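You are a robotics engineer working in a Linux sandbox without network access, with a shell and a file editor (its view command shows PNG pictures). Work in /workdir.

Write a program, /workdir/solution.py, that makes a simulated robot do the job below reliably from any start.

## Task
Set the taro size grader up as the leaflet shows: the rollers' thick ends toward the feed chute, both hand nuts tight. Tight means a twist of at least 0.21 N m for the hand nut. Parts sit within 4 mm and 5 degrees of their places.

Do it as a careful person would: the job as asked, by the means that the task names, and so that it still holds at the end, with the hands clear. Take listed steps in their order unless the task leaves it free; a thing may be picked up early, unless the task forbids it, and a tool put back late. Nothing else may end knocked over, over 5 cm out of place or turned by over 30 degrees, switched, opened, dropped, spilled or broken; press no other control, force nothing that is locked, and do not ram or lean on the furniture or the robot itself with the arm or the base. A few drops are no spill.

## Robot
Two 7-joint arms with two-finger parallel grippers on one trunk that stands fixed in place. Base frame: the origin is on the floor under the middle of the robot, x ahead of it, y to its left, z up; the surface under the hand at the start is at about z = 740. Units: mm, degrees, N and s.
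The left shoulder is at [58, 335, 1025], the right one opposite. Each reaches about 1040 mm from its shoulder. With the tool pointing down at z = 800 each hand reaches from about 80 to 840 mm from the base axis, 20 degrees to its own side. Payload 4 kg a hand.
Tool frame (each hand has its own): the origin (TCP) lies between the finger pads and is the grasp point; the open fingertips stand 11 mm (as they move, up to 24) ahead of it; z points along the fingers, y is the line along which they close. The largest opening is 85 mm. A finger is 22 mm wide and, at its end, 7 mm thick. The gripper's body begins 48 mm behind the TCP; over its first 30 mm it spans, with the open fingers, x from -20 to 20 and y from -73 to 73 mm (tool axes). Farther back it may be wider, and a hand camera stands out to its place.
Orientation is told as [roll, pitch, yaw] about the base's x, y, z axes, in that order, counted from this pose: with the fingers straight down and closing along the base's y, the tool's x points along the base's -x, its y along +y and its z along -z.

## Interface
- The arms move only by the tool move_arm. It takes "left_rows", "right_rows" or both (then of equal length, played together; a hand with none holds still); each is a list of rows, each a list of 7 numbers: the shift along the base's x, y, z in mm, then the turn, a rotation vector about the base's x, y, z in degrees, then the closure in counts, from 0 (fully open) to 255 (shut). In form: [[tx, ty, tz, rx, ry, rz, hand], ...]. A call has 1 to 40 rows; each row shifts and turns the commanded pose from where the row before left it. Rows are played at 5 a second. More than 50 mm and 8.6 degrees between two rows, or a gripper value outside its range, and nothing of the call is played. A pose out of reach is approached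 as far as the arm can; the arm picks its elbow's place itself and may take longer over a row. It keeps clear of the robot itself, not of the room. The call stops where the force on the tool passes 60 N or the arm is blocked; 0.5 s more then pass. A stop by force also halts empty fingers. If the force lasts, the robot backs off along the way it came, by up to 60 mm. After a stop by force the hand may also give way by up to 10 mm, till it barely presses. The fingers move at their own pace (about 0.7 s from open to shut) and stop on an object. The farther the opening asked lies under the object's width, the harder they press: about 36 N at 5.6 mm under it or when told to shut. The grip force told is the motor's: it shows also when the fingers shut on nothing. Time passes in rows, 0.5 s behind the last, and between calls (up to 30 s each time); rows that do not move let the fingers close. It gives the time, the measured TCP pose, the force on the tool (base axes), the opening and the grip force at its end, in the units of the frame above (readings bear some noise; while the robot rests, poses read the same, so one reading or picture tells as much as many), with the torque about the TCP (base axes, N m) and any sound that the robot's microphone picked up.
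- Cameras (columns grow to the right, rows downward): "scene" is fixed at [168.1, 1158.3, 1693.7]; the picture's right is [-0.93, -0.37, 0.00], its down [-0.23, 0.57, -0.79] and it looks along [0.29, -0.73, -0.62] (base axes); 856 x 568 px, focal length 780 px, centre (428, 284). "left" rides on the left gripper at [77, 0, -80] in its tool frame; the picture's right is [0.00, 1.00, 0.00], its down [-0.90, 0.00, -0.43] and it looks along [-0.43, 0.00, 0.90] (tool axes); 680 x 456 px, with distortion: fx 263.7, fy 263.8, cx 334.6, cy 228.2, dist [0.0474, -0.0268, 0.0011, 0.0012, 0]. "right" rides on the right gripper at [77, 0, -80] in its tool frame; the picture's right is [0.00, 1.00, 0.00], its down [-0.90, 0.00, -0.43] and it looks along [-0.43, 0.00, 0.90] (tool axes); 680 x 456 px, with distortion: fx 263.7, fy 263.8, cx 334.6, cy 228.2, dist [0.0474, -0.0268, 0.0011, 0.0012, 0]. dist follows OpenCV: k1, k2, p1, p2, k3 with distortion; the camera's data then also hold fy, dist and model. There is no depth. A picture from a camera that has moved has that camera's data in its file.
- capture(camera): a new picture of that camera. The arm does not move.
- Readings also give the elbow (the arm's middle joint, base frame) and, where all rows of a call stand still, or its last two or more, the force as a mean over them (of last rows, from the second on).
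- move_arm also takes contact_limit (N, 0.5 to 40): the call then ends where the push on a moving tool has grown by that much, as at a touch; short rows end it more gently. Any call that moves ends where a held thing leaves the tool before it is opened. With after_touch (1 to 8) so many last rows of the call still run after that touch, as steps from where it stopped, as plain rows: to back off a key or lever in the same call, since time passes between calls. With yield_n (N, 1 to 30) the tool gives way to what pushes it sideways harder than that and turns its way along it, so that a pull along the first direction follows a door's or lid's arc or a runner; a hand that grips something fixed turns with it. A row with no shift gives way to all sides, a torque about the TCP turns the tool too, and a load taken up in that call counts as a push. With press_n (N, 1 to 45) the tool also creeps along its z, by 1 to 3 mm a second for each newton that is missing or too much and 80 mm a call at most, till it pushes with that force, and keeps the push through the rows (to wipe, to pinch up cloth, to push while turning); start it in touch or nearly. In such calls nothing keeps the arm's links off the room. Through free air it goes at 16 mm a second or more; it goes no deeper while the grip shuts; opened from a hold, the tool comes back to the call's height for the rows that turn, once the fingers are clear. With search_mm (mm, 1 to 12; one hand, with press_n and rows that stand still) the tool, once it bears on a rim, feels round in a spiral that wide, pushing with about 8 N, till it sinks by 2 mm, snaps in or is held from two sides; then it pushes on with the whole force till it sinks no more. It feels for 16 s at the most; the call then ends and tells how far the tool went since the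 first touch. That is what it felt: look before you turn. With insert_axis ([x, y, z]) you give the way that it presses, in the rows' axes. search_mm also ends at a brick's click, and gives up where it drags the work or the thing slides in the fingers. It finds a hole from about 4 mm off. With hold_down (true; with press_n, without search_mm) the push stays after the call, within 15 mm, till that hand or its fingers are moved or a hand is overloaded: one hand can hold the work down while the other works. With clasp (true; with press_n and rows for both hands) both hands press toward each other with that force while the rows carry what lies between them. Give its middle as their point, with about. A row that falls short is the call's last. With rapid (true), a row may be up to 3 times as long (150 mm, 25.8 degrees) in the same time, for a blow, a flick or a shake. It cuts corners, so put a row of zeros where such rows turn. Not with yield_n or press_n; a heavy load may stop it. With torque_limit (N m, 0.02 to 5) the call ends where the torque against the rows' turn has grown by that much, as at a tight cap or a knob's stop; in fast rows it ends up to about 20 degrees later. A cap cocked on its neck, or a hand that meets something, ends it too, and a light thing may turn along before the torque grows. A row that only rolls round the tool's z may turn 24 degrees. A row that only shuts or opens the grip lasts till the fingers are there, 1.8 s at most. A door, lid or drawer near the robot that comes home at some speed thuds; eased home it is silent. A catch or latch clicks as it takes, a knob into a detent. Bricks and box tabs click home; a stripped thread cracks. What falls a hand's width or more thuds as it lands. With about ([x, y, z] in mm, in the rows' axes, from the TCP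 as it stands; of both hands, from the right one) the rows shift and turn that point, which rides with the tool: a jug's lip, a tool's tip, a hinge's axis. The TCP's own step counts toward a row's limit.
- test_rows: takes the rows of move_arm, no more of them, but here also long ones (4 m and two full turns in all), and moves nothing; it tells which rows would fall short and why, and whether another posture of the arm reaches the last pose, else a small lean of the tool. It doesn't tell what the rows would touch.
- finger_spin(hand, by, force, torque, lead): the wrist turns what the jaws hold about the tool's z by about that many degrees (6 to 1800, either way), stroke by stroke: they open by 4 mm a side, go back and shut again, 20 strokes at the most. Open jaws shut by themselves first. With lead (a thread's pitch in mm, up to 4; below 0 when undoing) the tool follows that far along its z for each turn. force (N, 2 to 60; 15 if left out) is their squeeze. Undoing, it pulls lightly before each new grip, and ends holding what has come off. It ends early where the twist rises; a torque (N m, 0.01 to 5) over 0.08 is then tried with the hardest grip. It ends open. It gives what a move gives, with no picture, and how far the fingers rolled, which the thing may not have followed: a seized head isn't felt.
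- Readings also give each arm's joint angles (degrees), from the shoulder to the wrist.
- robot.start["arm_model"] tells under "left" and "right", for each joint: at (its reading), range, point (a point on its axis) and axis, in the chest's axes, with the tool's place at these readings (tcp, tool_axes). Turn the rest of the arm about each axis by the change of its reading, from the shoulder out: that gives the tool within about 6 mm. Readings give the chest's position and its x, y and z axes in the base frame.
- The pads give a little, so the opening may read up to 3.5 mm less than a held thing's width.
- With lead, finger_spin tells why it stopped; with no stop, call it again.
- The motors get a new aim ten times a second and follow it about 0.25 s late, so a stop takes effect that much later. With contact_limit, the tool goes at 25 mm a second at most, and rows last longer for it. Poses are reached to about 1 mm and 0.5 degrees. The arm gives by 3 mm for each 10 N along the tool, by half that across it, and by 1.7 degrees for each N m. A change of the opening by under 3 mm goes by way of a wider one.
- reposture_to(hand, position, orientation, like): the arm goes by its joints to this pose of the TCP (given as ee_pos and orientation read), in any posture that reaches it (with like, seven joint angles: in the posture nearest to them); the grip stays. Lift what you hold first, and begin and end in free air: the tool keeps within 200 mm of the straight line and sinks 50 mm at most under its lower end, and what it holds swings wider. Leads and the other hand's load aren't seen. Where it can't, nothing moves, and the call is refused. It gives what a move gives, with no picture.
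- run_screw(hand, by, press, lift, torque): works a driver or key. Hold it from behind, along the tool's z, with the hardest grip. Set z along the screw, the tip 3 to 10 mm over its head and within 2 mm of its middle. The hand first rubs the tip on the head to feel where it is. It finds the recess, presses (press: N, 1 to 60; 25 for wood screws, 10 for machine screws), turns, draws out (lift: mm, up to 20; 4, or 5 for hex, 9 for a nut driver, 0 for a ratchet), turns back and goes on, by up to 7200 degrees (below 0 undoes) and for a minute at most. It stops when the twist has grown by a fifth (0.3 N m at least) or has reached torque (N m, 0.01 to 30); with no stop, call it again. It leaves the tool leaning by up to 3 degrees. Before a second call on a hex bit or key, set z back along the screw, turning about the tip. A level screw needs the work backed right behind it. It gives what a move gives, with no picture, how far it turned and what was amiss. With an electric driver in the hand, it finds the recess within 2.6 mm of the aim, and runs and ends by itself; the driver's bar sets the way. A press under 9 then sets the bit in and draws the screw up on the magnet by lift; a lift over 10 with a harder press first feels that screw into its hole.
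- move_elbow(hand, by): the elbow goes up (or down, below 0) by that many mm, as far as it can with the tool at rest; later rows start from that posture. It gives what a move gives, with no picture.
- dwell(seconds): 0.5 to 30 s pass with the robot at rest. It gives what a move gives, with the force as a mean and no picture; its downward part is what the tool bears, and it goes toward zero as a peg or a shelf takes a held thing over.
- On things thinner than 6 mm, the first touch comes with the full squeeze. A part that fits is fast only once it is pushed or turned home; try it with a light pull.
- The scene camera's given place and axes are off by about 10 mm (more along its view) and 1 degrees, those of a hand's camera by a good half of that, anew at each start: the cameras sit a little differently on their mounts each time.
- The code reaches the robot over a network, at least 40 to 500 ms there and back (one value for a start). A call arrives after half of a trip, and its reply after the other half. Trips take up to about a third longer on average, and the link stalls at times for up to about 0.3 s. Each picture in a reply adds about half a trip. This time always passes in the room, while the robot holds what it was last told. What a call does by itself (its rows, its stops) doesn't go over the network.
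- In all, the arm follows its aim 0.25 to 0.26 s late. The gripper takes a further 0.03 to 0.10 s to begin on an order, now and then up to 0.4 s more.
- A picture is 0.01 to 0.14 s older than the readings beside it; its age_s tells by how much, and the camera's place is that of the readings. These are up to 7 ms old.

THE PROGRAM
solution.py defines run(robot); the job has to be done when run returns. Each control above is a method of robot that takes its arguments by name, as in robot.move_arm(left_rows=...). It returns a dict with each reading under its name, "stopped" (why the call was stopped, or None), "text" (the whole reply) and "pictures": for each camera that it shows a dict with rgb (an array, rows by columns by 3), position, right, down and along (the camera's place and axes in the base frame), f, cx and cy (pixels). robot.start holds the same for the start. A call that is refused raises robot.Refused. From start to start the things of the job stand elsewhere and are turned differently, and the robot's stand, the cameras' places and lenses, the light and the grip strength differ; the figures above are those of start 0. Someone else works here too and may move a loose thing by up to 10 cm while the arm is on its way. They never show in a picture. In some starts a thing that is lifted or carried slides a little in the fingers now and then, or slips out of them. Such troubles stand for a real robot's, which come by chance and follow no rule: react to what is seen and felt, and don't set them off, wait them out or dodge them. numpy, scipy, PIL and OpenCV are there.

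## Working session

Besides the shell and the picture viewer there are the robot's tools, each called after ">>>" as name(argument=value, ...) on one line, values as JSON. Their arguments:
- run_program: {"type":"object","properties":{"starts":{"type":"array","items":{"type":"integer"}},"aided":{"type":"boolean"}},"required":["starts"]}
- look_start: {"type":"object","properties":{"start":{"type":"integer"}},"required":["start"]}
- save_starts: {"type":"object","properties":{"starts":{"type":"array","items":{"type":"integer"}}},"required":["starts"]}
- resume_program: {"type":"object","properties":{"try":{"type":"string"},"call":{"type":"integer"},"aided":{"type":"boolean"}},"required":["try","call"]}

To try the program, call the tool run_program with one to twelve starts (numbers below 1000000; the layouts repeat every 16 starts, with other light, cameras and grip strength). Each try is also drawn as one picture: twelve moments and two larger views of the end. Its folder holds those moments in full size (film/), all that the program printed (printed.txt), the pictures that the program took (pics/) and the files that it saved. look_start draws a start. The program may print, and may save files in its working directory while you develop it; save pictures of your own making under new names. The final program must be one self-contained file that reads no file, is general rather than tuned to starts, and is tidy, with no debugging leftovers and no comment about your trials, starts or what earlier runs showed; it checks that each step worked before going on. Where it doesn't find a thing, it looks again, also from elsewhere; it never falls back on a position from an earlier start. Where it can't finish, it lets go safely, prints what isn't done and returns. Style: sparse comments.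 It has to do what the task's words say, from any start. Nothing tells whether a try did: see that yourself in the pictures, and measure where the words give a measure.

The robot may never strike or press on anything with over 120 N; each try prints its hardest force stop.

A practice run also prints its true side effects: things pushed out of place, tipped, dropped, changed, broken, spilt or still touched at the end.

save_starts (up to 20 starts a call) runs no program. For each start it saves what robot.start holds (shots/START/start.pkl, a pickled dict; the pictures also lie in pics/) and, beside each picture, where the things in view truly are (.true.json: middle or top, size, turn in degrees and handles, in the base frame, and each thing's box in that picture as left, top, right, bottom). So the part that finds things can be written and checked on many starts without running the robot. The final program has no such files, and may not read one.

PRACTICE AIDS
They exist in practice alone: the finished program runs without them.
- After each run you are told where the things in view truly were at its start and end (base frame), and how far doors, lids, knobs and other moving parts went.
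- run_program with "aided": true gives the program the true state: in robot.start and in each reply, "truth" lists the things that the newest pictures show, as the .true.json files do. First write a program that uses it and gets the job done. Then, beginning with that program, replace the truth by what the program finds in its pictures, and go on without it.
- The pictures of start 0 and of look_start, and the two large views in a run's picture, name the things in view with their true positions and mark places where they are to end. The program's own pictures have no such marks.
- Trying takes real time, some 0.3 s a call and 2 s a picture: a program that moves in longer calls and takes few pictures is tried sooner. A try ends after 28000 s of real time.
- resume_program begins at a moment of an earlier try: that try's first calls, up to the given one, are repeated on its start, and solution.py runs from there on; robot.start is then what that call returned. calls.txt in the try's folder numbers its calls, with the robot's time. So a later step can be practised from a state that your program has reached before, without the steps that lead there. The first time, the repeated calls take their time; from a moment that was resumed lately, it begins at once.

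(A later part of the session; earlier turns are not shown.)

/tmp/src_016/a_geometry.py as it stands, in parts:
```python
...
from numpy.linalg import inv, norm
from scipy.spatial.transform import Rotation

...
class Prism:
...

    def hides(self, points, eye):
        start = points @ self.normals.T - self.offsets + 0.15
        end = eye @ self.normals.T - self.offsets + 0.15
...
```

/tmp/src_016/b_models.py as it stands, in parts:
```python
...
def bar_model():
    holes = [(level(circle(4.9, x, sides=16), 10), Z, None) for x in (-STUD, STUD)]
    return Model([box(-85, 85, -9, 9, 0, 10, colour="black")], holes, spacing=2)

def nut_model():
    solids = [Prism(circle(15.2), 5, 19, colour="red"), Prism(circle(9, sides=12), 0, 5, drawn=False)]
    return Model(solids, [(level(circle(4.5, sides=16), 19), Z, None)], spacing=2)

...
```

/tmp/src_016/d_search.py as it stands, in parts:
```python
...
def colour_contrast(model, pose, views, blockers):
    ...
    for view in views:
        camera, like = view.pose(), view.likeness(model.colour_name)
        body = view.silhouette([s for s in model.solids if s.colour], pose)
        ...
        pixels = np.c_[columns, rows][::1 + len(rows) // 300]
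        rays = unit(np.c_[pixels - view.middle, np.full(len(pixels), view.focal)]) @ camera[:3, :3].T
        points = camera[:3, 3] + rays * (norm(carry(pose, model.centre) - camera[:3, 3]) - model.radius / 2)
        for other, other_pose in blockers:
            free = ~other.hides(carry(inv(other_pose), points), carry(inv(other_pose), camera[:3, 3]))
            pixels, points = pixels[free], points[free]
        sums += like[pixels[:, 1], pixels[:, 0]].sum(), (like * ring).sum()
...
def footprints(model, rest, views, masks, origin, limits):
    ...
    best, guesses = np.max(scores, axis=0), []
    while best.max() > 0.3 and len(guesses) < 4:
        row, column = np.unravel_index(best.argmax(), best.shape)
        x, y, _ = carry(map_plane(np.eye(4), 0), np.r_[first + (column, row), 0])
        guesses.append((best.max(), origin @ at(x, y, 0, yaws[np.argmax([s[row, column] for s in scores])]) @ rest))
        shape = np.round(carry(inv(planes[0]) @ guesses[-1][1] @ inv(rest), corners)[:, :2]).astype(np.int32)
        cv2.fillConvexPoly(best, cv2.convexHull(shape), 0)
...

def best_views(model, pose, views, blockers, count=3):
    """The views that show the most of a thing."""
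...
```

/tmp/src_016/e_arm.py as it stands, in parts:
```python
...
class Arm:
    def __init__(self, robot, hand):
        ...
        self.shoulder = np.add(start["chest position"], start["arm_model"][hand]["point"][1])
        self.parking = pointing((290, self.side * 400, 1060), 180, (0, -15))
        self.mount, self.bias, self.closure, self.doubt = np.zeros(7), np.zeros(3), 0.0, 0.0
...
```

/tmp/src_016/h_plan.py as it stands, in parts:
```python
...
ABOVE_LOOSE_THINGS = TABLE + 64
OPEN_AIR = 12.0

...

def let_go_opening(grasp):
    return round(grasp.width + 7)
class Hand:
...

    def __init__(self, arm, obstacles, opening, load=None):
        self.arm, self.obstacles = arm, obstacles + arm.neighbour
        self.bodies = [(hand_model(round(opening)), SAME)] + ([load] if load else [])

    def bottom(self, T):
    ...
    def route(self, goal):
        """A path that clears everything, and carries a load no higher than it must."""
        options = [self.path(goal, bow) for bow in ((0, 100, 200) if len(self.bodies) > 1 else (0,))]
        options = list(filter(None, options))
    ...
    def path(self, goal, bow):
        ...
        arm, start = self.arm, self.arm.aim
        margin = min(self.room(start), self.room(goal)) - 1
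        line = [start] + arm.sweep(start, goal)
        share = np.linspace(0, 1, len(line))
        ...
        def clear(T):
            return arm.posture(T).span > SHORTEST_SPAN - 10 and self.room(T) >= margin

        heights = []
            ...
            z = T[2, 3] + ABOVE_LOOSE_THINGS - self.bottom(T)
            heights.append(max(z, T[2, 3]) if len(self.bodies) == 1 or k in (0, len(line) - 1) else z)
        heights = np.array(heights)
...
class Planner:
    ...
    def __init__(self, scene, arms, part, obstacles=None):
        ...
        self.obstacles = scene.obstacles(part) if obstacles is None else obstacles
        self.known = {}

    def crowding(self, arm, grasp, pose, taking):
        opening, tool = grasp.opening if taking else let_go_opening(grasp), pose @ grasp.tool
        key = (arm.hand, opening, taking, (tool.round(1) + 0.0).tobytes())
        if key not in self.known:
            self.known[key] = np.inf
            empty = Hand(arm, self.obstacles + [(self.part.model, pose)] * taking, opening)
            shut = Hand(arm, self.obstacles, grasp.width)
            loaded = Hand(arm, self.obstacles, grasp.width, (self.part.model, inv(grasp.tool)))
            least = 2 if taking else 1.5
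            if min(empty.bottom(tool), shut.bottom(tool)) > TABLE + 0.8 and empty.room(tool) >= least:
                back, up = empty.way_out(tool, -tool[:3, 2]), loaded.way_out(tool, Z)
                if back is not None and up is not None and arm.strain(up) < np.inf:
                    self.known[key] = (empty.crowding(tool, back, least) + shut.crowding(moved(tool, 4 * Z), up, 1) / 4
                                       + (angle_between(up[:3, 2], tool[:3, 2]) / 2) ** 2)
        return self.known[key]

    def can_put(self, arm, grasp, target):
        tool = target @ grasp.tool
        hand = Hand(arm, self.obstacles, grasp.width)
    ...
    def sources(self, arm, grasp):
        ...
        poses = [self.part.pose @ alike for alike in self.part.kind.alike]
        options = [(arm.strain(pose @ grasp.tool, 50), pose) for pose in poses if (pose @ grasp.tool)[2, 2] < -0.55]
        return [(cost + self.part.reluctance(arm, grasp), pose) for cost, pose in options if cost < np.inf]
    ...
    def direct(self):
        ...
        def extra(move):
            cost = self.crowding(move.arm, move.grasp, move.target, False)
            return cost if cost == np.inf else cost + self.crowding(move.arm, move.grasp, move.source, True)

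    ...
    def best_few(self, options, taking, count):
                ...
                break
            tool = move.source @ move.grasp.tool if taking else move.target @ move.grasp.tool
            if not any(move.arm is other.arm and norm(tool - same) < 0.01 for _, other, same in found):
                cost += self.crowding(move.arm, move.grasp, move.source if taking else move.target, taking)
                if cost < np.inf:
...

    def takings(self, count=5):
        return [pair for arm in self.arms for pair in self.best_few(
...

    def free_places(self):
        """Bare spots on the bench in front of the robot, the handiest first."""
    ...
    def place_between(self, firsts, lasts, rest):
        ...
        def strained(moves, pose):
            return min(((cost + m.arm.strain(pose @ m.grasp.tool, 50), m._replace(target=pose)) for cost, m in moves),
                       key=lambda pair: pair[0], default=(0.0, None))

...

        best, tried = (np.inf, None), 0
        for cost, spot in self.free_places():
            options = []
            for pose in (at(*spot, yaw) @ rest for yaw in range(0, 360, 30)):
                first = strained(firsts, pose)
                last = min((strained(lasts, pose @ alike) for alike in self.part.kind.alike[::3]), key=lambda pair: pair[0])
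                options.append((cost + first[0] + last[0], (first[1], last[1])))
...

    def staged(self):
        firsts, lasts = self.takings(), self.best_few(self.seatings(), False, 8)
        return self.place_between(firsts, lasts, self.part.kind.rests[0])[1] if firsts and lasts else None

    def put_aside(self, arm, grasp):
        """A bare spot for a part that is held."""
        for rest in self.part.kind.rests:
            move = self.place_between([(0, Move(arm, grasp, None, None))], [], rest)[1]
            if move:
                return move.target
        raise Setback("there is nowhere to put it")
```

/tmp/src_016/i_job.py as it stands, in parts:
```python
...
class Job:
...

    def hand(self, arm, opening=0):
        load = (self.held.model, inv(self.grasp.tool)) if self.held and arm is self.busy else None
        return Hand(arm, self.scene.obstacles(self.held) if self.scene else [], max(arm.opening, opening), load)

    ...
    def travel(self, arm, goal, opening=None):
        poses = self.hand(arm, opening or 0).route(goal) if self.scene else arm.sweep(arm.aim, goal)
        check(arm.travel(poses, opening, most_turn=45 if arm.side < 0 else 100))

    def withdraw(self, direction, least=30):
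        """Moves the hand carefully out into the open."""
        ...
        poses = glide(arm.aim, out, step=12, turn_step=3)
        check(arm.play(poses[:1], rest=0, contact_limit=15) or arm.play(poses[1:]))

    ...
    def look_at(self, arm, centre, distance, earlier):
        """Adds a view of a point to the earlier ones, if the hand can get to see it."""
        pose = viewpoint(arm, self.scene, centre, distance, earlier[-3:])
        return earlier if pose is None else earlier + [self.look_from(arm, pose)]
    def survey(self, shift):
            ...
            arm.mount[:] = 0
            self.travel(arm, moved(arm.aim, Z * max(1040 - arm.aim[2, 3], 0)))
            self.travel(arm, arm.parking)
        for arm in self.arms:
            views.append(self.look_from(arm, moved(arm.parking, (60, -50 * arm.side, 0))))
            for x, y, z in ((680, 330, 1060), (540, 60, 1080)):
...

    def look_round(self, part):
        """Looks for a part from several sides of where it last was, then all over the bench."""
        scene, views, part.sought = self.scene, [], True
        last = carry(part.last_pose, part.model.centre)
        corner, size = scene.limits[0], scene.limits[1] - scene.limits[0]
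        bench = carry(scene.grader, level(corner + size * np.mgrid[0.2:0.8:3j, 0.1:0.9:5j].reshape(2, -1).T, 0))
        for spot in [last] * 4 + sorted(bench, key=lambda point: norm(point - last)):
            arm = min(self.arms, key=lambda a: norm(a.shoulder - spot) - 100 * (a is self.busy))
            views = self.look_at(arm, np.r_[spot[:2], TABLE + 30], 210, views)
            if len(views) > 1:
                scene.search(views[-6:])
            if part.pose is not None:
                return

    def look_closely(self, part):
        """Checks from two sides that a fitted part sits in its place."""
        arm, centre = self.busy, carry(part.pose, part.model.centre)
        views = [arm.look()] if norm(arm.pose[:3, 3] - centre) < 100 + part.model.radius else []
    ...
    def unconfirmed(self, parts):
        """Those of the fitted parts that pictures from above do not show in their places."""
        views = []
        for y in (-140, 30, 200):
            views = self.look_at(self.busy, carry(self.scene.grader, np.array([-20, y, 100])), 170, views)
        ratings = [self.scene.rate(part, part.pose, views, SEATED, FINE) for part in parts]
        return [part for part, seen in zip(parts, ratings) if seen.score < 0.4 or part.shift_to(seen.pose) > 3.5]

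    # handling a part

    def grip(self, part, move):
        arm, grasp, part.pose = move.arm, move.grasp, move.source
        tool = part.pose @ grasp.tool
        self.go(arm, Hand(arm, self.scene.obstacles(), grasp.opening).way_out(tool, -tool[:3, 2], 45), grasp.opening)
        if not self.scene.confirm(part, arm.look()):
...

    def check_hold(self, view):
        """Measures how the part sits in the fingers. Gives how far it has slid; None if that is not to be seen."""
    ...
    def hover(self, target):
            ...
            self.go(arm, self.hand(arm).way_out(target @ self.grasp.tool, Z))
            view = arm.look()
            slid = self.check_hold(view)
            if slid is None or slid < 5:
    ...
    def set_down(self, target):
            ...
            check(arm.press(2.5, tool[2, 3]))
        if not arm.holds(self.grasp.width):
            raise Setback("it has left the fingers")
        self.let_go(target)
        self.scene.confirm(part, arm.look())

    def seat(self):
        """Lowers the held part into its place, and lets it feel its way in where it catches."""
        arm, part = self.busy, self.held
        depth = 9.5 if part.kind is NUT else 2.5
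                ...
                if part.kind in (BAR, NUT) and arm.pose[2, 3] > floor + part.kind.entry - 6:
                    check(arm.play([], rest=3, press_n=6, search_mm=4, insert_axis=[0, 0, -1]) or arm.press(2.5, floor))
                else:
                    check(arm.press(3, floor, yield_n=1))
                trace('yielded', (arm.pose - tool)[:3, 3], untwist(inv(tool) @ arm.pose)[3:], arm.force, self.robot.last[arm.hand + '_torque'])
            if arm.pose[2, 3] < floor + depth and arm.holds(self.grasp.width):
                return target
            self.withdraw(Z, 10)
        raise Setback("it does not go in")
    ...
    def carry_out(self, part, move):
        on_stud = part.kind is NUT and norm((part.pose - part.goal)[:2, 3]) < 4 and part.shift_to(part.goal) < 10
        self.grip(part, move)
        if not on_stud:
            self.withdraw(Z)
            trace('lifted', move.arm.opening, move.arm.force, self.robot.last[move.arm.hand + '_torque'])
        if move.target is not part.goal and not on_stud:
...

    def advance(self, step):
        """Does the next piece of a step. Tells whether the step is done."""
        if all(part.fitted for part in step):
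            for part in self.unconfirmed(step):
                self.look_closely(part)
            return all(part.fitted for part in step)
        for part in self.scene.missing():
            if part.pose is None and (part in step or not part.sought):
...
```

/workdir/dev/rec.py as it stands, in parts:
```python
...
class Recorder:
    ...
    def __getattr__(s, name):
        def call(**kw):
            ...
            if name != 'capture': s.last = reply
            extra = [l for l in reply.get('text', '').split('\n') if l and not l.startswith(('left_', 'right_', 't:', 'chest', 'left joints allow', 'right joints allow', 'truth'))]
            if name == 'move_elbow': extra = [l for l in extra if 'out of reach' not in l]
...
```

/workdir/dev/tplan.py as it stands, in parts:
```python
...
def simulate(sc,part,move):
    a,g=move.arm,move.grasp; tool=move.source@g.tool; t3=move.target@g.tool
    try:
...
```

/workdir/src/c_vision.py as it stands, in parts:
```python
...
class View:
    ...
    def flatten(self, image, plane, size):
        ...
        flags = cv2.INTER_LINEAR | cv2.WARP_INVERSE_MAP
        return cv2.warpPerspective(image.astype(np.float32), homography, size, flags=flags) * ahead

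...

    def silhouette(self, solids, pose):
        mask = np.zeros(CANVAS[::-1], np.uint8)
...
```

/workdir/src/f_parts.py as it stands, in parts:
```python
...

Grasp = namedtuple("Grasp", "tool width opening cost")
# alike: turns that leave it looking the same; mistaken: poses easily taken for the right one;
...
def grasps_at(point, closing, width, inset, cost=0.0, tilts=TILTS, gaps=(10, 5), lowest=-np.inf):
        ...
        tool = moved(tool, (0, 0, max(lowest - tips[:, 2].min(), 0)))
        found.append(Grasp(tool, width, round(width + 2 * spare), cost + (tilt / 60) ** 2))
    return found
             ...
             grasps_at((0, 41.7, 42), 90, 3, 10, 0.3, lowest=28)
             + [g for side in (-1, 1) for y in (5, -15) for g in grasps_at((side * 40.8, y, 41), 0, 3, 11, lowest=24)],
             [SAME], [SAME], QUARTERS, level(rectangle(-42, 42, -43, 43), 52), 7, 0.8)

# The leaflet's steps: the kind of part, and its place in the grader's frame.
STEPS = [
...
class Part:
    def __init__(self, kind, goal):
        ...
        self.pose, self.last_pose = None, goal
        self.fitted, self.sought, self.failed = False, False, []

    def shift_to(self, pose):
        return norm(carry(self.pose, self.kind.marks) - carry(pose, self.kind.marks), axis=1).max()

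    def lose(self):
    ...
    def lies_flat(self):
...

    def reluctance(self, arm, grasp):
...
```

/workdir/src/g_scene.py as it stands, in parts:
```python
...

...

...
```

```bash
cd /workdir && python3 - <<'EOF'
def sub(p, a, b, count=1):
    s=open(p).read()
    assert a in s, (p, a)
    open(p,'w').write(s.replace(a,b,count))
def cut(p, a, b, new):
    s=open(p).read(); i=s.index(a); j=s.index(b,i) if b else len(s)
    open(p,'w').write(s[:i]+new+s[j:])

# geometry: ray casting
sub('src/a_geometry.py','''    def hides(self, points, eye):
        start =''','''    def depth(self, eye, rays):
        """How far each ray runs before it meets the solid."""
        rate = rays @ self.normals.T
        crossing = (self.offsets - self.normals @ eye) / np.where(abs(rate) < 1e-9, 1e-9, rate)
        enter, leave = np.where(rate < 0, crossing, 0).max(1), np.where(rate < 0, np.inf, crossing).min(1)
        return np.where(enter < leave, enter, np.inf)

    def hides(self, points, eye):
        start =''')

# models: holes on both faces of the bar
sub('src/b_models.py','''    holes = [(level(circle(4.9, x, sides=16), 10), Z, None) for x in (-STUD, STUD)]
''','''    holes = [(level(circle(4.9, x, sides=16)[::side], 5 + 5 * side), side * Z, None)
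             for x in (-STUD, STUD) for side in (1, -1)]
''')
sub('src/b_models.py','''    return Model(solids, [(level(circle(4.5, sides=16), 19), Z, None)], spacing=2)''',
'''    holes = [(level(circle(4.5, sides=16), 19), Z, None), (level(circle(4.5, sides=16)[::-1], 0), -Z, None)]
    return Model(solids, holes, spacing=2)''')

# vision
sub('src/c_vision.py','''    def silhouette(self, solids, pose):''','''    def rays(self, pixels):
        return unit(np.c_[pixels - self.middle, np.full(len(pixels), self.focal)]) @ self.pose()[:3, :3].T

    def relief(self, things, colour):
        """For each pixel, the height at which it meets one of the things; out of sight if that has this colour."""
        grid = np.mgrid[1:CANVAS[1]:4, 1:CANVAS[0]:4]
        eye, rays = self.pose()[:3, 3], self.rays(grid[::-1].reshape(2, -1).T + 0.5)
        heights = np.full(len(rays), TABLE)
        for model, pose in things:
            near = np.flatnonzero(norm(np.cross(rays, carry(pose, model.centre) - eye), axis=1) < model.radius)
            depth = np.min([s.depth(carry(inv(pose), eye), rays[near] @ pose[:3, :3]) for s in model.shell], axis=0)
            near, depth = near[depth < np.inf], depth[depth < np.inf]
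            heights[near] = np.maximum(heights[near], eye[2] + depth * rays[near, 2] * (model.colour_name != colour))
        return cv2.resize(heights.reshape(grid.shape[1:]), CANVAS, interpolation=cv2.INTER_NEAREST)

    def silhouette(self, solids, pose):''')
sub('src/d_search.py','''        rays = unit(np.c_[pixels - view.middle, np.full(len(pixels), view.focal)]) @ camera[:3, :3].T
        points = camera[:3, 3] + rays * (norm(carry(pose, model.centre) - camera[:3, 3]) - model.radius / 2)
        for other, other_pose in blockers:
            free = ~other.hides(carry(inv(other_pose), points), carry(inv(other_pose), camera[:3, 3]))
''','''        corners = carry(pose, model.frame[::3])
        nearest = corners[norm(pixels[:, None] - view.project(corners), axis=2).argmin(1)]
        points = eye + view.rays(pixels) * (norm(nearest - eye, axis=1, keepdims=True) - min(model.high - model.low))
        for other, other_pose in blockers:
            free = ~other.hides(carry(inv(other_pose), points), carry(inv(other_pose), eye))
''')
sub('src/d_search.py',"camera, like = view.pose(), view.likeness(model.colour_name)","eye, like = view.pose()[:3, 3], view.likeness(model.colour_name)")
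sub('src/d_search.py','''def best_views(''','''def colour_cloud(colour, views, blockers, plane, shape):
    """For the cells above a plane, how much they look like the colour from all sides."""
    total, seen = np.zeros((2, *shape[::-1]), np.float32)
    for view in views:
        layers = np.dstack([view.likeness(colour), view.clear(), view.relief(blockers, colour)]).astype(np.float32)
        for k in range(shape[2]):
            like, clear, ground = cv2.split(view.flatten(layers, plane @ at(z=k), shape[:2]))
            weight = clear * (ground < (plane @ at(z=k))[2, 3])
            total[k] += weight * like
            seen[k] += weight
    return ((total / (seen + 0.5)) ** 3).T


def tumbled_poses(model, views, blockers, around):
    """Poses of any tilt and height at which the model fills a cloud of its colour; the likeliest first."""
    cell, half = np.clip(min(model.high - model.low) / 4, 2.5, 5), 170 + model.radius
    plane = at(around[0] - half, around[1] - half, TABLE + 1) @ np.diag([cell, cell, cell, 1])
    shape = (int(2 * half / cell), int(2 * half / cell), int(220 / cell))
    cloud = colour_cloud(model.colour_name, views, blockers, plane, shape)
    cells, dice = np.argwhere(cloud > 0.2), np.random.default_rng(0)
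    if len(cells) < 20:
        return []
    points = dice.uniform(model.low - 12, model.high + 12, (4000, 3))
    distance = np.min([solid.distance(points) for solid in model.solids if solid.colour], axis=0)
    body, halo = (points[chosen][:60] - model.centre for chosen in (distance < 0, (distance > 5) & (distance < 12)))
    probes = np.vstack([body, halo]).T / cell
    signs = np.r_[np.full(len(body), 1 / len(body)), np.full(len(halo), -0.7 / len(halo))]

    def score(turns, places):
        return map_coordinates(cloud, (turns @ probes + places[..., None]).swapaxes(0, 1), order=1) @ signs

    turns = Rotation.from_quat(dice.normal(size=(20000, 4))).as_matrix()
    odds = cloud[tuple(cells.T)].astype(float) ** 2
    places = dice.choice(cells, len(turns), p=odds / odds.sum()) - turns @ body[0] / cell
    scores = score(turns, places)
    turns, places, scores = (values[np.argsort(-scores)[:200]] for values in (turns, places, scores))
    for size in np.geomspace(12, 1, 150):
        spin = dice.normal(size=places.shape) * size / np.sqrt((body ** 2).mean(0) @ (1 - np.eye(3))) / 2
        new = turns @ Rotation.from_rotvec(spin).as_matrix(), places + dice.normal(size=places.shape) * size / cell / 2
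        new += (score(*new),)
        improved = new[2] > scores
        for values, fresh in zip((turns, places, scores), new):
            values[improved] = fresh[improved]
    return [twist(np.r_[carry(plane, places[k]), Rotation.from_matrix(turns[k]).as_rotvec(degrees=True)])
            @ at(*-model.centre) for k in np.argsort(-scores) if scores[k] > 0.15]


def best_views(''')
sub('src/a_geometry.py',"from scipy.spatial.transform","from scipy.ndimage import map_coordinates\nfrom scipy.spatial.transform")
sub('src/c_vision.py','''        return cv2.warpPerspective(image.astype(np.float32), homography, size, flags=flags) * ahead''',
'''        return (cv2.warpPerspective(np.asarray(image, np.float32), homography, size, flags=flags).T * ahead.T).T''')

# arm
sub('src/e_arm.py',"pointing((290, self.side * 400, 1060), 180, (0, -15))","pointing((350, self.side * 400, 1000), 180)")

# parts
cut('src/f_parts.py','Grasp = namedtuple','TILTS =','''# tool: the tool's pose in the part's frame while it holds it; taking: the same before the fingers shut.
Grasp = namedtuple("Grasp", "tool taking width opening cost")
# rescues: grasps that only serve to move it out of an awkward place; alike: turns that leave it looking the same;
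# rests: the ways it usually lies; stands: the ways it may be put on the bench, the upright one first;
# mistaken: poses easily taken for the right one; marks: points that tell where it is;
# entry: its height over its seat when it could first touch; play: how exactly it has to be aimed.
Kind = namedtuple("Kind", "name model grasps rescues alike rests stands mistaken marks entry play")
''')
cut('src/f_parts.py',"        found.append(Grasp(","# The leaflet's steps",'''        found.append(Grasp(tool, tool, width, round(width + 2 * spare), cost + (tilt / 60) ** 2))
    return found


def transformed(T, grasps):
    return [grasp._replace(tool=T @ grasp.tool, taking=T @ grasp.taking) for grasp in grasps]


def skewed(grasp, angle):
    """The grasp with the hand leant sideways; a light part turns to the pads as they shut."""
    tool = moved(grasp.tool, Z * (np.sin(np.radians(abs(angle))) * (grasp.opening / 2 + 7) - 1))
    tips = at(z=fingertip(grasp.width))
    return grasp._replace(tool=tool, taking=tool @ tips @ turn(X, angle) @ inv(tips), cost=grasp.cost + abs(angle))


def grounded(model, T):
    return moved(T, -Z * carry(T, model.corners)[:, 2].min())


def cup_kind(colour):
    grasps = [g for along in (0, -14, 14)
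              for g in grasps_at((-57.3, along, 44), 0, 2.5, 12, abs(along) / 30)
              + grasps_at((57.3, along, 44), 0, 2.5, 12, 0.5 + abs(along) / 30)
              + grasps_at((2 * along, -37.3, 44), 90, 2.5, 12, abs(along) / 30)
              + grasps_at((2 * along, 37.3, 44), 90, 2.5, 12, abs(along) / 30)]
    return Kind(f"{colour} cup", cup_model(colour), grasps, [], QUARTERS[::2], [SAME], [SAME], QUARTERS[:2],
                level(rectangle(-58, 58, -38, 38), 56), 7, 0.9)


def roller_kind():
    upright, lying = grasps_at((0, 48, 0), 0, 32, 12, tilts=(0,)), at(z=16) @ turn(X, 2.74)
    grasps = [g for angle in TILTS for g in transformed(turn(Y, angle), upright)]
    rescues = [g for y in (48, 28, 66) for g in grasps_at((0, y, 0), 0, 32, 12, 3 + abs(y - 48) / 4, TILTS[2:-2:2], (5,))]
    return Kind("roller", roller_model(), grasps, rescues, [turn(Y, a) for a in range(0, 360, 10)],
                [at(z=30.5), lying], [lying], [SAME, at(y=-20), at(y=20)], np.outer((-180, 180), Y), 12, 0.6)


def bar_kind():
    model, places = bar_model(), ((-STUD, 0), (0, 1), (STUD, 3))
    grasps = [g for x, cost in places for g in grasps_at((x, 0, 0), 90, 18, 0, cost, TILTS[2:-2], (8, 5), 2)]
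    edgeways = at(0, 9, 5) @ turn(X, 90)
    rescues = [rescue for x in (0, -35, -STUD) for rescue in
               [skewed(g, a) for g in grasps_at((x, 0, 0), 90, 18, 0, 0, TILTS[2:-2:2], (5,), 2) for a in (-14, -7, 7, 14)]
               + grasps_at((x, 0, 0), 90, 18, 0, 3, (-60, -45, -20, 0, 20, 45, 60), (5,), 2)
               + transformed(edgeways, grasps_at((x, 0, 10), 90, 10, 0, 3, TILTS[2:-2:2], (6,), 10.5))]
    alike = [spin @ flip for spin in QUARTERS[::2] for flip in (SAME, at(z=10) @ turn(X, 180))]
    return Kind("keeper bar", model, grasps, rescues, alike, [SAME], [SAME, grounded(model, turn(X, -50))],
                [SAME, at(x=-18), at(x=18)], np.outer((-STUD, STUD), X) + 5 * Z, STUD_LENGTH, 0.5)


def nut_kind():
    model = nut_model()
    grasps = [g for a in range(0, 180, 30) for g in grasps_at((0, 0, 13), a, 31, 8, 0, TILTS[::2], (8, 5), 5)]
    rescues = grasps_at((0, 0, 12), 90, 31, 5, 3, (-135, -90, -45, 45, 90, 135), (5,))
    return Kind("hand nut", model, grasps, rescues, [turn(Z, a) for a in range(0, 360, 15)], [SAME],
                [SAME, grounded(model, turn(Y, 90))], [SAME], np.outer((5, 19), Z), STUD_LENGTH - 10, 0.4)


def chute_kind():
    grasps = grasps_at((0, 41.7, 42), 90, 3, 10, 0.3, lowest=28)
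    grasps += [g for side in (-1, 1) for y in (5, -15) for g in grasps_at((side * 40.8, y, 38), 0, 3, 11, lowest=24)]
    return Kind("feed chute", chute_model(), grasps, [], [SAME], [SAME], [SAME], QUARTERS,
                level(rectangle(-42, 42, -43, 43), 52), 7, 0.8)


CUPS, ROLLER, BAR, NUT, CHUTE = [cup_kind(g) for g in GRADES], roller_kind(), bar_kind(), nut_kind(), chute_kind()

''')
sub('src/f_parts.py','''        self.fitted, self.sought, self.failed = False, False, []
''','''        self.fitted, self.sought, self.failed = False, False, []

    def centre(self):
        return carry(self.last_pose if self.pose is None else self.pose, self.model.centre)
''')
sub('src/f_parts.py','''        return any(abs(self.pose[2] - rest[2] - (0, 0, 0, TABLE)).max() < 1e-3 for rest in self.kind.rests)
''','''        return any(abs((self.pose @ alike)[2] - rest[2] - (0, 0, 0, TABLE)).max() < 1e-3
                   for rest in self.kind.rests for alike in self.kind.alike)
''')
sub('src/f_parts.py',"side * 40.8, y, 38)","side * 40.8, y, 41)")
EOF
grep -n "edgeways" src/f_parts.py
```

```text
64:    edgeways = at(0, 9, 5) @ turn(X, 90)
68:               + transformed(edgeways, grasps_at((x, 0, 10), 90, 10, 0, 3, TILTS[2:-2:2], (6,), 10.5))]
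```

```bash
cd /workdir && cat > dev/ed.py <<'EOF'
def sub(p, a, b, count=1):
    p='/workdir/src/'+p; s=open(p).read()
    assert a in s, (p, a)
    open(p,'w').write(s.replace(a,b,count))
def cut(p, a, b, new):
    p='/workdir/src/'+p; s=open(p).read(); i=s.index(a); j=s.index(b,i) if b else len(s)
    open(p,'w').write(s[:i]+new+s[j:])
EOF
python3 - <<'EOF'
exec(open('/workdir/dev/ed.py').read())
sub('f_parts.py',"    rescues = grasps_at((0, 0, 12), 90, 31, 5, 3, (-135, -90, -45, 45, 90, 135), (5,))\n",
"    rescues = grasps_at((0, 0, 12), 90, 31, 5, 3, (-90, 90), (5,)) + grasps_at((0, 0, 7), 90, 31, 3.5, 0, (-135, 135), (5,))\n")

# ---- scene
G='g_scene.py'
sub(G,"self.sights, self.walls, self.rest = [(GRADER, grader)], [], []","self.sights, self.walls, self.rest, self.doubted = [(GRADER, grader)], [], [], []")
cut(G,"    def measure(","    def has_gone(",'''    def measure(self, part, guesses, views, spread=ON_TABLE):
        """The best fit of the part from these guesses."""
        best, views = Rating(0, guesses[0]), best_views(part.model, guesses[0], views, self.blockers(part))
        for guess in guesses:
            if best.score < SURE:
                best = better(best, self.rate(part, guess, views, spread, COARSE))
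        for guess in [guesses[0]] + [moved(best.pose, 3 * side) for side in (X, -X, Y, -Y)]:
            if 0.3 < best.score < SURE:
                best = better(best, self.rate(part, guess, views, spread, FINE))
        return best

    def confirm(self, part, view):
        """Measures a part anew, and loses track of loose ones that are gone. Tells whether all is as it was."""
        guesses = [part.pose @ slip for slip in part.kind.mistaken] if part.lies_flat() else [part.pose]
        found = self.measure(part, guesses, [view], ON_TABLE if part.lies_flat() else SEATED)
        gone = [other for other in self.parts if other is not part and self.has_gone(other, view)]
        shift = part.shift_to(found.pose)
        if found.score > FAIR:
            part.pose = found.pose
        elif self.found_there_again(part):
            shift = 0
        else:
            gone.append(part)
        for other in gone:
            other.lose()
        return shift < 6 and not gone

    def found_there_again(self, part):
        """Whether the part was missed at this very place before, and yet was then seen there from other sides."""
        others = [place for place in self.doubted if norm(place - part.centre()) > 4]
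        again = len(others) < len(self.doubted)
        self.doubted = others if again else others + [part.centre()]
        return again

''')
sub(G,'''        if shown.sum() < max(300, 0.6 * outline.sum()):
            return False
''','''        if shown.sum() < max(300, 0.6 * outline.sum()):
            return False
''')
sub(G,"return share < 0.2","return share < 0.2 and not self.found_there_again(part)")
sub(G,'''            return (found.closeness + found.weakest / 2) * min(1, (found.count + 1) / (0.75 * fast.count + 1))
''','''            shown = min(1, (found.count + 1) / (0.75 * fast.count + 1))
            return (found.closeness + found.weakest / 2) * shown - part.shift_to(found.pose) / 250
''')
sub(G,"best, bar = fast, merit(fast) + 0.06","best, to_beat = fast, merit(fast) + 0.05")
sub(G,"if bar < 1.3:","if to_beat < 1.3:")
sub(G,'''                if merit(slid) > bar:
                    best, bar = slid, merit(slid)''','''                if merit(slid) > to_beat:
                    best, to_beat = slid, merit(slid)''')
cut(G,"    def search(",None,'''    def find_lying(self, part, rest, views):
        model, blockers = part.model, self.blockers()
        for guess in footprints(model, rest, views, [view.unhidden(blockers) for view in views], self.grader, self.limits):
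            if gap(model, guess, blockers, 0) > -6:
                found = self.measure(part, [guess @ slip for slip in part.kind.mistaken], views)
                if found.score > FAIR and gap(model, found.pose, blockers, 0) > -4:
                    return found
        return Rating(0, None)

    def find_tumbled(self, part, views, around):
        """Looks for a part that has fallen over or lies on other things."""
        def tried_before(pose):
            marks = [carry(pose @ alike, part.kind.marks) for alike in part.kind.alike]
            return any(norm(marks - carry(other, part.kind.marks), axis=2).max(1).min() < 6
                       and max((inv(other) @ pose @ alike)[2, 2] for alike in part.kind.alike) > 0.9 for other in tried)

        best, tried, supports = Rating(0, None), [], self.blockers() + self.rest
        for guess in tumbled_poses(part.model, views, self.blockers(), around):
            if len(tried) < 14 and best.score < SURE + 0.05 and not tried_before(guess):
                tried.append(guess)
                found = self.rate(part, guess, views, FREE, COARSE, 4)
                bottom = carry(found.pose, part.model.corners)[:, 2].min() - TABLE
                if -4 < min(bottom, gap(part.model, found.pose, supports, 10)) < 5:
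                    best = better(best, found)
        return best

    def search(self, views, around=None):
        """Looks for the parts whose place is not known; round the given point, however they lie."""
        for part in sorted(self.missing(), key=lambda p: -p.model.radius):
            best, enough = Rating(0, None), FAIR if around is None else SURE
            for rest in part.kind.rests:
                best = best if best.score > enough else better(best, self.find_lying(part, rest, views))
            if around is not None and best.score < SURE:
                near = part.last_pose[2, 3] > TABLE + 3 and part.last_pose is not part.goal
                tumbled = self.measure(part, [part.last_pose, part.goal], views, SET_DOWN) if near else best
                tumbled = tumbled if tumbled.score > SURE else better(tumbled, self.find_tumbled(part, views, around))
                best = tumbled if tumbled.score > best.score + 0.06 else best
            part.pose = best.pose if best.score > FAIR else None
        rollers = [part.pose for part in self.parts if part.kind is ROLLER and part.pose is not None]
        if len(rollers) == 2 and all(abs(T[2] - ROLLER.rests[0][2] - (0, 0, 0, TABLE)).max() < 0.01 for T in rollers):
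            self.rest = [(ROLLER_REST, at(*sum(rollers)[:2, 3] / 2, TABLE, heading(rollers[0][:, 0])))]

    def way_up(self, part):
        """The direction in which a part comes free of what is round it."""
        if part.shift_to(part.goal) < 30:
            return Z
        obstacles = self.obstacles(part)

        def room(direction):
            return min(gap(part.model, moved(part.pose, direction * s), obstacles, 1) for s in (8, 16, 30, 50, 80, 120))

        slanting = [unit(carry(at(yaw=yaw), X * slope) + Z) for slope in (0.6, 2) for yaw in range(0, 360, 45)]
        return Z if room(Z) > 0 else max([Z] + slanting, key=room)
''')
sub(G,'''    def rate(self, part, pose, views, spread, reaches):''','''    def rate(self, part, pose, views, spread, reaches, most_views=3):''')
sub(G,"views = best_views(part.model, pose, views, blockers)\n        found","views = best_views(part.model, pose, views, blockers, most_views)\n        found")
sub('d_search.py',"    while best.max() > 0.3 and len(guesses) < 4:","    while best.max() > 0.3 and len(guesses) < 4:")
sub('d_search.py',"        guesses.append((best.max(), origin @ at(x, y, 0, yaws[np.argmax([s[row, column] for s in scores])]) @ rest))","        guesses.append(origin @ at(x, y, 0, yaws[np.argmax([s[row, column] for s in scores])]) @ rest)")
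sub('d_search.py',"guesses[-1][1] @ inv(rest)","guesses[-1] @ inv(rest)")

# ---- planner
P='h_plan.py'
sub(P,"OPEN_AIR = 12.0","OPEN_AIR, WIDE_BERTH = 12.0, 18.0")
sub(P,'''    def __init__(self, arm, obstacles, opening, load=None):
        self.arm, self.obstacles = arm, obstacles + arm.neighbour
        self.bodies = [(hand_model(round(opening)), SAME)] + ([load] if load else [])
''','''    def __init__(self, arm, obstacles, *openings, load=None):
        self.arm, self.obstacles, self.load = arm, obstacles + arm.neighbour, load
        self.bodies = [(hand_model(width), SAME) for width in set(map(round, openings))] + ([load] if load else [])
''')
sub(P,"((0, 100, 200) if len(self.bodies) > 1 else (0,))","((0, 100, 200) if self.load else (0,))")
sub(P,"        margin = min(self.room(start), self.room(goal)) - 1\n","        ends = [(self.room(T, WIDE_BERTH), T[:3, 3]) for T in (start, goal)]\n")
sub(P,'''            return arm.posture(T).span > SHORTEST_SPAN - 10 and self.room(T) >= margin
''','''            margin = min(WIDE_BERTH, *(room + norm(T[:3, 3] - end) / 6 for room, end in ends)) - 1
            return arm.posture(T).span > SHORTEST_SPAN - 10 and self.room(T, WIDE_BERTH) >= margin
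''')
sub(P,"heights.append(max(z, T[2, 3]) if len(self.bodies) == 1 or k in (0, len(line) - 1) else z)","heights.append(z if self.load and 0 < k < len(line) - 1 else max(z, T[2, 3]))")
sub(P,"        self.known = {}\n","        self.known, self.up = {}, scene.way_up(part)\n")
cut(P,"    def crowding(self, arm, grasp, pose, taking):","    def can_put(",'''    def crowding(self, arm, grasp, pose, taking):
        opening, tool = (grasp.opening, pose @ grasp.taking) if taking else (let_go_opening(grasp), pose @ grasp.tool)
        key = (arm.hand, opening, taking, (tool.round(1) + 0.0).tobytes())
        if key not in self.known:
            self.known[key] = np.inf
            empty = Hand(arm, self.obstacles + [(self.part.model, pose)] * taking, opening)
            shut = Hand(arm, self.obstacles, grasp.width)
            loaded = Hand(arm, self.obstacles, grasp.width, load=(self.part.model, inv(grasp.tool)))
            least = 2 if taking else 1.5
            lift = self.up if taking and norm((pose - self.part.pose)[:2, 3]) < 12 else Z
            if min(empty.bottom(tool), shut.bottom(tool)) > TABLE + 0.8 and empty.room(tool) >= least:
                back, up = empty.way_out(tool, -tool[:3, 2]), loaded.way_out(tool, lift)
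                if back is not None and up is not None and arm.strain(up) < np.inf:
                    self.known[key] = (empty.crowding(tool, back, least) + shut.crowding(moved(tool, 4 * lift), up, 1) / 4
                                       + (angle_between(up[:3, 2], tool[:3, 2]) / 2) ** 2)
        return self.known[key]

''')
sub(P,"options = [(arm.strain(pose @ grasp.tool, 50), pose) for pose in poses if (pose @ grasp.tool)[2, 2] < -0.55]","options = [(arm.strain(pose @ grasp.taking, 50), pose) for pose in poses if points_down(pose, grasp)]")
sub(P,"def let_go_opening(grasp):",'''def points_down(pose, grasp, least=0.55):
    return pose[2, :3] @ grasp.tool[:3, 2] < -least


def let_go_opening(grasp):''')
sub(P,"tool = move.source @ move.grasp.tool if taking else move.target @ move.grasp.tool","tool = move.source @ move.grasp.taking if taking else move.target @ move.grasp.tool")
cut(P,"    def takings(","    def free_places(",'''    def takings(self, count=5, stand=None):
        """The best ways to take the part; with a stand, those from which it can be set down so."""
        kind = self.part.kind
        grasps = [grasp for grasp in kind.grasps + kind.rescues if stand is None or points_down(stand, grasp, 0.68)]
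        return [pair for arm in self.arms for pair in self.best_few(
            [(grasp.cost + cost, Move(arm, grasp, pose, None)) for grasp in grasps
             for cost, pose in self.sources(arm, grasp)], True, count)]

''')
cut(P,"    def staged(self):",None,'''    def staged(self):
        """A move to a bare spot, upright if it can be, and else half way there."""
        kind = self.part.kind
        upright = max((self.part.pose @ alike)[2, 2] for alike in kind.alike) > 0.8
        for stand in kind.stands[:1 if upright else None]:
            if stand is kind.stands[0]:
                lasts = self.best_few(self.seatings(), False, 8)
            else:
                lasts = [(0, Move(arm, g, None, None)) for arm in self.arms for g in kind.grasps if points_down(stand, g, 0.68)]
            firsts = self.takings(stand=stand)
            move = self.place_between(firsts, lasts, stand)[1] if firsts else None
            if move:
                return move
        return None

    def put_aside(self, arm, grasp):
        """A bare spot for a part that is held."""
        for stand in self.part.kind.stands:
            move = self.place_between([(0, Move(arm, grasp, None, None))], [], stand)[1]
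            if move:
                return move.target
        raise Setback("there is nowhere to put it")
''')
sub(P,"last = min((strained(lasts, pose @ alike) for alike in self.part.kind.alike[::3]), key=lambda pair: pair[0])",
 "last = min((strained(lasts, pose @ alike) for alike in spins), key=lambda pair: pair[0])")
sub(P,"        best, tried = (np.inf, None), 0\n","        best, tried = (np.inf, None), 0\n        spins = self.part.kind.alike[::1 + len(self.part.kind.alike) // 9]\n")
sub(P,'''            return min(((cost + m.arm.strain(pose @ m.grasp.tool, 50), m._replace(target=pose)) for cost, m in moves),
                       key=lambda pair: pair[0], default=(0.0, None))''','''            options = [(cost + m.arm.strain(pose @ m.grasp.tool, 50), m._replace(target=pose))
                       for cost, m in moves if points_down(pose, m.grasp)]
            return min(options, key=lambda pair: pair[0], default=(np.inf if moves else 0.0, None))''')

# ---- job
J='i_job.py'
sub(J,'''    def hand(self, arm, opening=0):''','''    def hand(self, arm, opening=None):''')
sub(J,"return Hand(arm, self.scene.obstacles(self.held) if self.scene else [], max(arm.opening, opening), load)","return Hand(arm, self.scene.obstacles(self.held), arm.opening, opening or arm.opening, load=load)")
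sub(J,"self.hand(arm, opening or 0).route(goal)","self.hand(arm, opening).route(goal)")
sub(J,'''    def withdraw(self, direction, least=30):''','''    def withdraw(self, direction, least=30, cramped=False):''')
sub(J,'''        check(arm.play(poses[:1], rest=0, contact_limit=15) or arm.play(poses[1:]))''','''        felt = len(poses) if cramped else 1
        check(arm.play(poses[:felt], rest=0, contact_limit=15) or arm.play(poses[felt:]))''')
sub(J,'''            self.travel(arm, moved(arm.aim, Z * max(1040 - arm.aim[2, 3], 0)))''','''            self.travel(arm, moved(arm.aim, Z * max(arm.parking[2, 3] - arm.aim[2, 3], 0)))''')
sub(J,"self.look_from(arm, moved(arm.parking, (60, -50 * arm.side, 0)))","self.look_from(arm, pointing((400, arm.side * 350, 1040), 180, (0, -10)))")
cut(J,"    def look_round(","    def look_closely(",'''    def look_round(self, part):
        """Looks for a part from several sides of where it last was, then all over the bench."""
        scene, last, part.sought = self.scene, part.centre(), True
        corner, size = scene.limits[0], scene.limits[1] - scene.limits[0]
        bench = carry(scene.grader, level(corner + size * np.mgrid[0.2:0.6:2j, 0.13:0.87:4j].reshape(2, -1).T, 0))
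        for spot in [last, last] + sorted(bench, key=lambda point: norm(point - last)):
            arm = min(self.arms, key=lambda a: norm(a.shoulder - spot) - 100 * (a is self.busy))
            views = views if spot is last and "views" in locals() else []
            for _ in range(3):
                views = self.look_at(arm, np.r_[spot[:2], TABLE + 30], 210, views)
            scene.search(views, spot)
            if part.pose is not None:
                return

''')
sub(J,'''        for spot in [last, last] + sorted(bench, key=lambda point: norm(point - last)):
            arm = min(self.arms, key=lambda a: norm(a.shoulder - spot) - 100 * (a is self.busy))
            views = views if spot is last and "views" in locals() else []
            for _ in range(3):
                views = self.look_at(arm, np.r_[spot[:2], TABLE + 30], 210, views)
            scene.search(views, spot)
''','''        views = []
        for spot in [last, last] + sorted(bench, key=lambda point: norm(point - last)):
            arm = min(self.arms, key=lambda a: norm(a.shoulder - spot) - 100 * (a is self.busy))
            for _ in range(3):
                views = self.look_at(arm, np.r_[spot[:2], TABLE + 30], 210, views)
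            scene.search(views[-6:], spot)
''')
sub(J,"earlier[-3:])","earlier[-5:])")
sub(J,"arm, centre = self.busy, carry(part.pose, part.model.centre)","arm, centre = self.busy, part.centre()")
sub(J,'''        tool = part.pose @ grasp.tool
        self.go(arm, Hand(''','''        tool = part.pose @ grasp.taking
        self.go(arm, Hand(''')
sub(J,'''        tool = part.pose @ grasp.tool
        near =''','''        tool = part.pose @ grasp.taking
        near =''')
sub(J,'''        self.let_go(target)
        self.scene.confirm(part, arm.look())
''','''        self.let_go(target)
        if part.lies_flat():
            self.scene.confirm(part, arm.look())
        else:
            part.lose()
''')
sub(J,'''                    check(arm.play([], rest=3, press_n=6, search_mm=4, insert_axis=[0, 0, -1]) or arm.press(2.5, floor))
''','''                    arm.play([], rest=3, press_n=6, search_mm=5, insert_axis=[0, 0, -1])
                    check(arm.press(2.5, floor))
''')
sub(J,'''        self.grip(part, move)
        if not on_stud:
            self.withdraw(Z)
''','''        way_up, cramped = self.scene.way_up(part), not part.lies_flat()
        self.grip(part, move)
        if not on_stud:
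            self.withdraw(way_up, cramped=cramped)
            self.check_grip()
''')
sub(J,'''    def check_hold(self, view):''','''    def check_grip(self):
        if not self.busy.holds(self.grasp.width):
            raise Setback("it has left the fingers")

    def check_hold(self, view):''')
sub(J,'''        if not arm.holds(self.grasp.width):
            raise Setback("it has left the fingers")
        self.let_go(target)
        if part''','''        self.check_grip()
        self.let_go(target)
        if part''')
sub(J,'''            view = arm.look()
            slid = self.check_hold(view)''','''            self.check_grip()
            view = arm.look()
            slid = self.check_hold(view)''')
sub(J,'''            if arm.pose[2, 3] < floor + depth and arm.holds(self.grasp.width):
                return target
''','''            self.check_grip()
            if arm.pose[2, 3] < floor + depth:
                return target
''')
EOF
grep -n "Hand(" src/*.py dev/tplan.py | cut -c1-170; dev/build.sh dev/rec.py dev/run1.py
```

```text
src/h_plan.py:117:    hand, options = Hand(arm, scene.obstacles(), 85), []
src/h_plan.py:149:            empty = Hand(arm, self.obstacles + [(self.part.model, pose)] * taking, opening)
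src/h_plan.py:150:            shut = Hand(arm, self.obstacles, grasp.width)
src/h_plan.py:151:            loaded = Hand(arm, self.obstacles, grasp.width, load=(self.part.model, inv(grasp.tool)))
src/h_plan.py:163:        hand = Hand(arm, self.obstacles, grasp.width)
src/i_job.py:27:        return Hand(arm, self.scene.obstacles(self.held), arm.opening, opening or arm.opening, load=load)
src/i_job.py:122:        self.go(arm, Hand(arm, self.scene.obstacles(), grasp.opening).way_out(tool, -tool[:3, 2], 45), grasp.opening)
dev/tplan.py:18:        e=Hand(a,sc.obstacles(),g.opening); back=e.way_out(tool,-tool[:3,2]); r1=e.route(back)
dev/tplan.py:19:        l=Hand(a,sc.obstacles(part),g.width,(part.model,inv(g.tool))); teleport(a,l.way_out(tool,Z))
dev/tplan.py:21:        teleport(a,Hand(a,sc.obstacles(),let_go_opening(g)).way_out(t3,-t3[:3,2]))
1955 solution.py
```

```bash
cd /workdir && python3 - <<'EOF'
exec(open('/workdir/dev/ed.py').read())
P='h_plan.py'; G='g_scene.py'; J='i_job.py'
sub(P,"def crowding(self, arm, grasp, pose, taking):","def crowding(self, arm, grasp, pose, taking, lift=Z):")
sub(P,"            lift = self.up if taking and norm((pose - self.part.pose)[:2, 3]) < 12 else Z\n","")
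sub(P,"cost + self.crowding(move.arm, move.grasp, move.source, True)","cost + self.crowding(move.arm, move.grasp, move.source, True, self.up)")
sub(P,"cost += self.crowding(move.arm, move.grasp, move.source if taking else move.target, taking)","cost += self.crowding(move.arm, move.grasp, pose, taking, self.up if taking else Z)")
sub(P,"            tool = move.source @ move.grasp.taking if taking else move.target @ move.grasp.tool\n","            pose = move.source if taking else move.target\n            tool = pose @ move.grasp.taking\n")
sub(G,'''        if part.shift_to(part.goal) < 30:
            return Z
        obstacles = self.obstacles(part)
''','''        if any(norm(carry(p.goal, p.model.centre) - part.centre()) < 30 for p in self.parts if p.kind is part.kind):
            return Z
        obstacles = self.blockers(part)
''')
sub(G,"for part in sorted(self.missing(), key=lambda p: -p.model.radius):","for part in sorted(self.missing(), key=lambda p: (p.kind is BAR) + 2 * (p.kind is NUT)):")
sub('f_parts.py',"[turn(Y, a) for a in range(0, 360, 10)]","[turn(Y, a) for a in np.arange(0, 360, 7.5)]")
# main loop: go back to an earlier step when a fall has knocked something out
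cut(J,"    def advance(","        for part in self.scene.missing():",'''    def advance(self, step):
        """Does the next piece of a step. Tells whether the step is done."""
        if all(part.fitted for part in step):
            for part in self.unconfirmed(step):
                self.look_closely(part)
            return all(part.fitted for part in step)
''')
EOF
sed -i 's/g.width,(part.model,inv(g.tool)))/g.width,load=(part.model,inv(g.tool)))/; s/tool=move.source@g.tool/tool=move.source@g.taking/' dev/tplan.py
python3 - <<'EOF'
p='/workdir/dev/rec.py'; s=open(p).read()
s=s.replace("'right joints allow', 'truth')","'right joints allow', 'truth', 'hardest press', 'stops so far')")
open(p,'w').write(s)
EOF
cat > dev/drop.py <<'EOF'
DROPS = dict(cup=0.5, roller=1, bar=1, nut=1, chute=1)
class TestJob(Job):
    """Lets parts fall on purpose, to practise the recovery."""
    def __init__(s, robot):
        super().__init__(robot); s.count = {}; s.dice = np.random.default_rng(int(abs(robot.start['left_ee_pos'][0]) * 10))
    def travel(s, arm, goal, opening=None):
        part = s.held
        if part and arm is s.busy and id(part) not in s.count:
            s.count[id(part)] = 1
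            if s.dice.random() < DROPS[part.kind.name.split()[-1]]:
                poses = s.hand(arm).route(goal); k = int(s.dice.integers(1, len(poses) + 1))
                check(arm.travel(poses[:max(k - 3, 0)], None, 45))
                tail = poses[max(k - 3, 0):k]
                arm.play(tail, opening=s.grasp.width + 25, rest=2); arm.play([], opening=0, rest=3)
                trace('DROP', part.kind.name, k, len(poses), fmt(arm.pose))
                s.robot.capture(camera='scene')
                trace('   truth', [(t['centre'], t['yaw'], t['tilt']) for t in s.robot.last.get('truth', []) if part.kind.name.split()[0] in t['name']])
                raise Setback('let fall')
        return super().travel(arm, goal, opening)
    def do_step(s, step):
        ok = super().do_step(step); trace('STEP', step[0].kind.name, ok); return True
    def look_round(s, part):
        super().look_round(part)
        trace('FOUND', part.kind.name, None if part.pose is None else (part.centre(), part.pose[2, :3], part.lies_flat()))
def run(robot):
    try:
        print(TestJob(Recorder(robot)).work())
    except Exception:
        trace(traceback.format_exc()); print(traceback.format_exc()[-300:])
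EOF
dev/build.sh dev/rec.py dev/drop.py
cat > /tmp/t1.py <<'EOF'
import time
exec(open('dev/lib.py').read())
def trace(*a): print(*a)
run='runs/016_start40'; G,M=run_state(run); V,M=load_views(run,M); L=load_log(run)
print(sorted(V))
rb=FakeRobot(run); a=Arm(rb,'right'); print(a.posture(a.parking))
for ns,kind in (((377,379),BAR),):
    vs=[V[n] for n in ns]; truth=L[ns[-1]][2]['truth']
    print([(t['name'],t['centre'],t['yaw'],t['tilt']) for t in truth if 'bar' in t['name']])
    sc=Scene(dict(left=G,right=G)); sc.limits=np.array([[-495,-558],[340,640.]])
    for p in sc.parts[:7]: p.pose=p.goal
    part=sc.parts[7]; sc.rest=[(ROLLER_REST,at(500,35,740,0))]
    t=time.time(); r=sc.find_tumbled(part,vs,np.array([559,-16,800.])); print(r.score,r.pose,time.time()-t)
EOF
OMP_NUM_THREADS=1 python3 /tmp/t1.py
```

```text
1979 solution.py
[12, 16, 18, 20, 22, 25, 27, 29, 34, 37, 39, 42, 45, 49, 52, 54, 56, 59, 62, 65, 72, 81, 84, 88, 97, 106, 109, 111, 120, 130, 138, 148, 152, 158, 164, 174, 188, 191, 197, 204, 217, 221, 224, 226, 228, 236, 246, 255, 258, 261, 270, 287, 290, 292, 294, 299, 301, 312, 327, 330, 336, 355, 357, 363, 377, 379, 389, 393, 397, 400, 407, 416, 426, 429, 433, 436, 439, 442, 445, 448, 451, 454, 457, 460, 463, 467, 470, 473, 476, 479, 482, 485, 488, 491, 494, 497, 500, 503, 506]
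Posture(elbow=array([  73.24, -338.37, 1445.58]), wrist=array([ 350. , -400. , 1309.5]), span=np.float64(411.564405652384), bend=np.float64(64.36220330960286), slack=np.float64(64.36220330960285), roll=np.float64(192.5538998338988))
[('keeper bar', [498.0, 44.0, 749.0], 159.0, 7), ('keeper bar', [693.0, 204.0, 870.0], -90.0, 0)]
  rate keeper bar 6 [492.18  49.13 760.72 -66.77  98.95 -71.01] m 0.62 w 0.34 c 0.61 n 520 delta [ -2.14 -11.03  -4.38 -24.9   -1.67   0.58]
  rate keeper bar 6 [ 501.41   43.45  752.96   86.33 -122.17  -50.22] m 0.62 w 0.20 c 0.78 n 556 delta [ -3.85   1.06  -0.43 -19.4   -1.23  -3.12]
  rate keeper bar 6 [492.17  49.1  760.72 -66.77  98.96 -71.  ] m 0.62 w 0.34 c 0.60 n 520 delta [ -8.43 -10.09  -4.09 -23.87  -3.67  -0.25]
  rate keeper bar 6 [492.21  49.09 760.71 -66.92  99.21 -70.76] m 0.62 w 0.34 c 0.60 n 520 delta [-11.41  -7.    -3.75  -8.49  -0.03  -0.92]
  rate keeper bar 6 [492.24  49.14 760.72 -66.94  99.25 -70.73] m 0.62 w 0.34 c 0.61 n 520 delta [  4.69  -7.43  -6.09 -10.66  -2.9    3.65]
  rate keeper bar 6 [492.18  49.13 760.72 -66.76  98.94 -71.02] m 0.62 w 0.34 c 0.61 n 520 delta [ -3.21  -9.93  -0.68 -25.67   0.39   0.04]
  rate keeper bar 6 [501.17  45.89 757.79  49.75 -67.78 -94.53] m 0.62 w 0.34 c 0.61 n 520 delta [ -5.07  -5.53   4.18 -23.16  -0.86   6.02]
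  rate keeper bar 6 [ 501.03   43.15  747.9    24.31  -30.58 -107.44] m 0.49 w 0.15 c 0.77 n 564 delta [  7.48  -4.98   1.66 -41.92   2.15   1.26]
  rate keeper bar 6 [501.16  45.86 757.76  49.74 -67.82 -94.49] m 0.62 w 0.34 c 0.61 n 520 delta [-17.92   7.54   4.66 -24.46   2.14  -1.81]
  rate keeper bar 6 [495.07  46.17 745.69  39.61  24.57  66.84] m 0.62 w 0.21 c 0.77 n 556 delta [ 8.32 -1.13 -2.57 -4.72 -0.13  0.72]
  rate keeper bar 6 [501.16  45.86 757.77  49.74 -67.78 -94.53] m 0.62 w 0.35 c 0.61 n 520 delta [-14.94  -4.05   3.54 -22.85  -1.1    5.34]
  rate keeper bar 6 [ 495.01   46.22  745.71  -27.43   44.02 -103.15] m 0.63 w 0.22 c 0.78 n 556 delta [ 1.03  9.61 -2.64 32.86 -3.84 -6.04]
  rate keeper bar 6 [ 495.01   46.2   745.7   -27.4    43.91 -103.2 ] m 0.63 w 0.22 c 0.78 n 556 delta [-6.8   6.92 -2.88 29.24  1.14  6.66]
  rate keeper bar 6 [492.22  49.16 760.74 -66.84  99.12 -70.84] m 0.62 w 0.34 c 0.61 n 520 delta [ 10.49 -10.01  -4.95 -18.79  -3.33  -0.83]
0.5275086220066137 [[ -0.35   0.26  -0.9  501.16]
 [ -0.94  -0.14   0.32  45.86]
 [ -0.04   0.95   0.3  757.77]
 [  0.     0.     0.     1.  ]] 5.237671852111816
```

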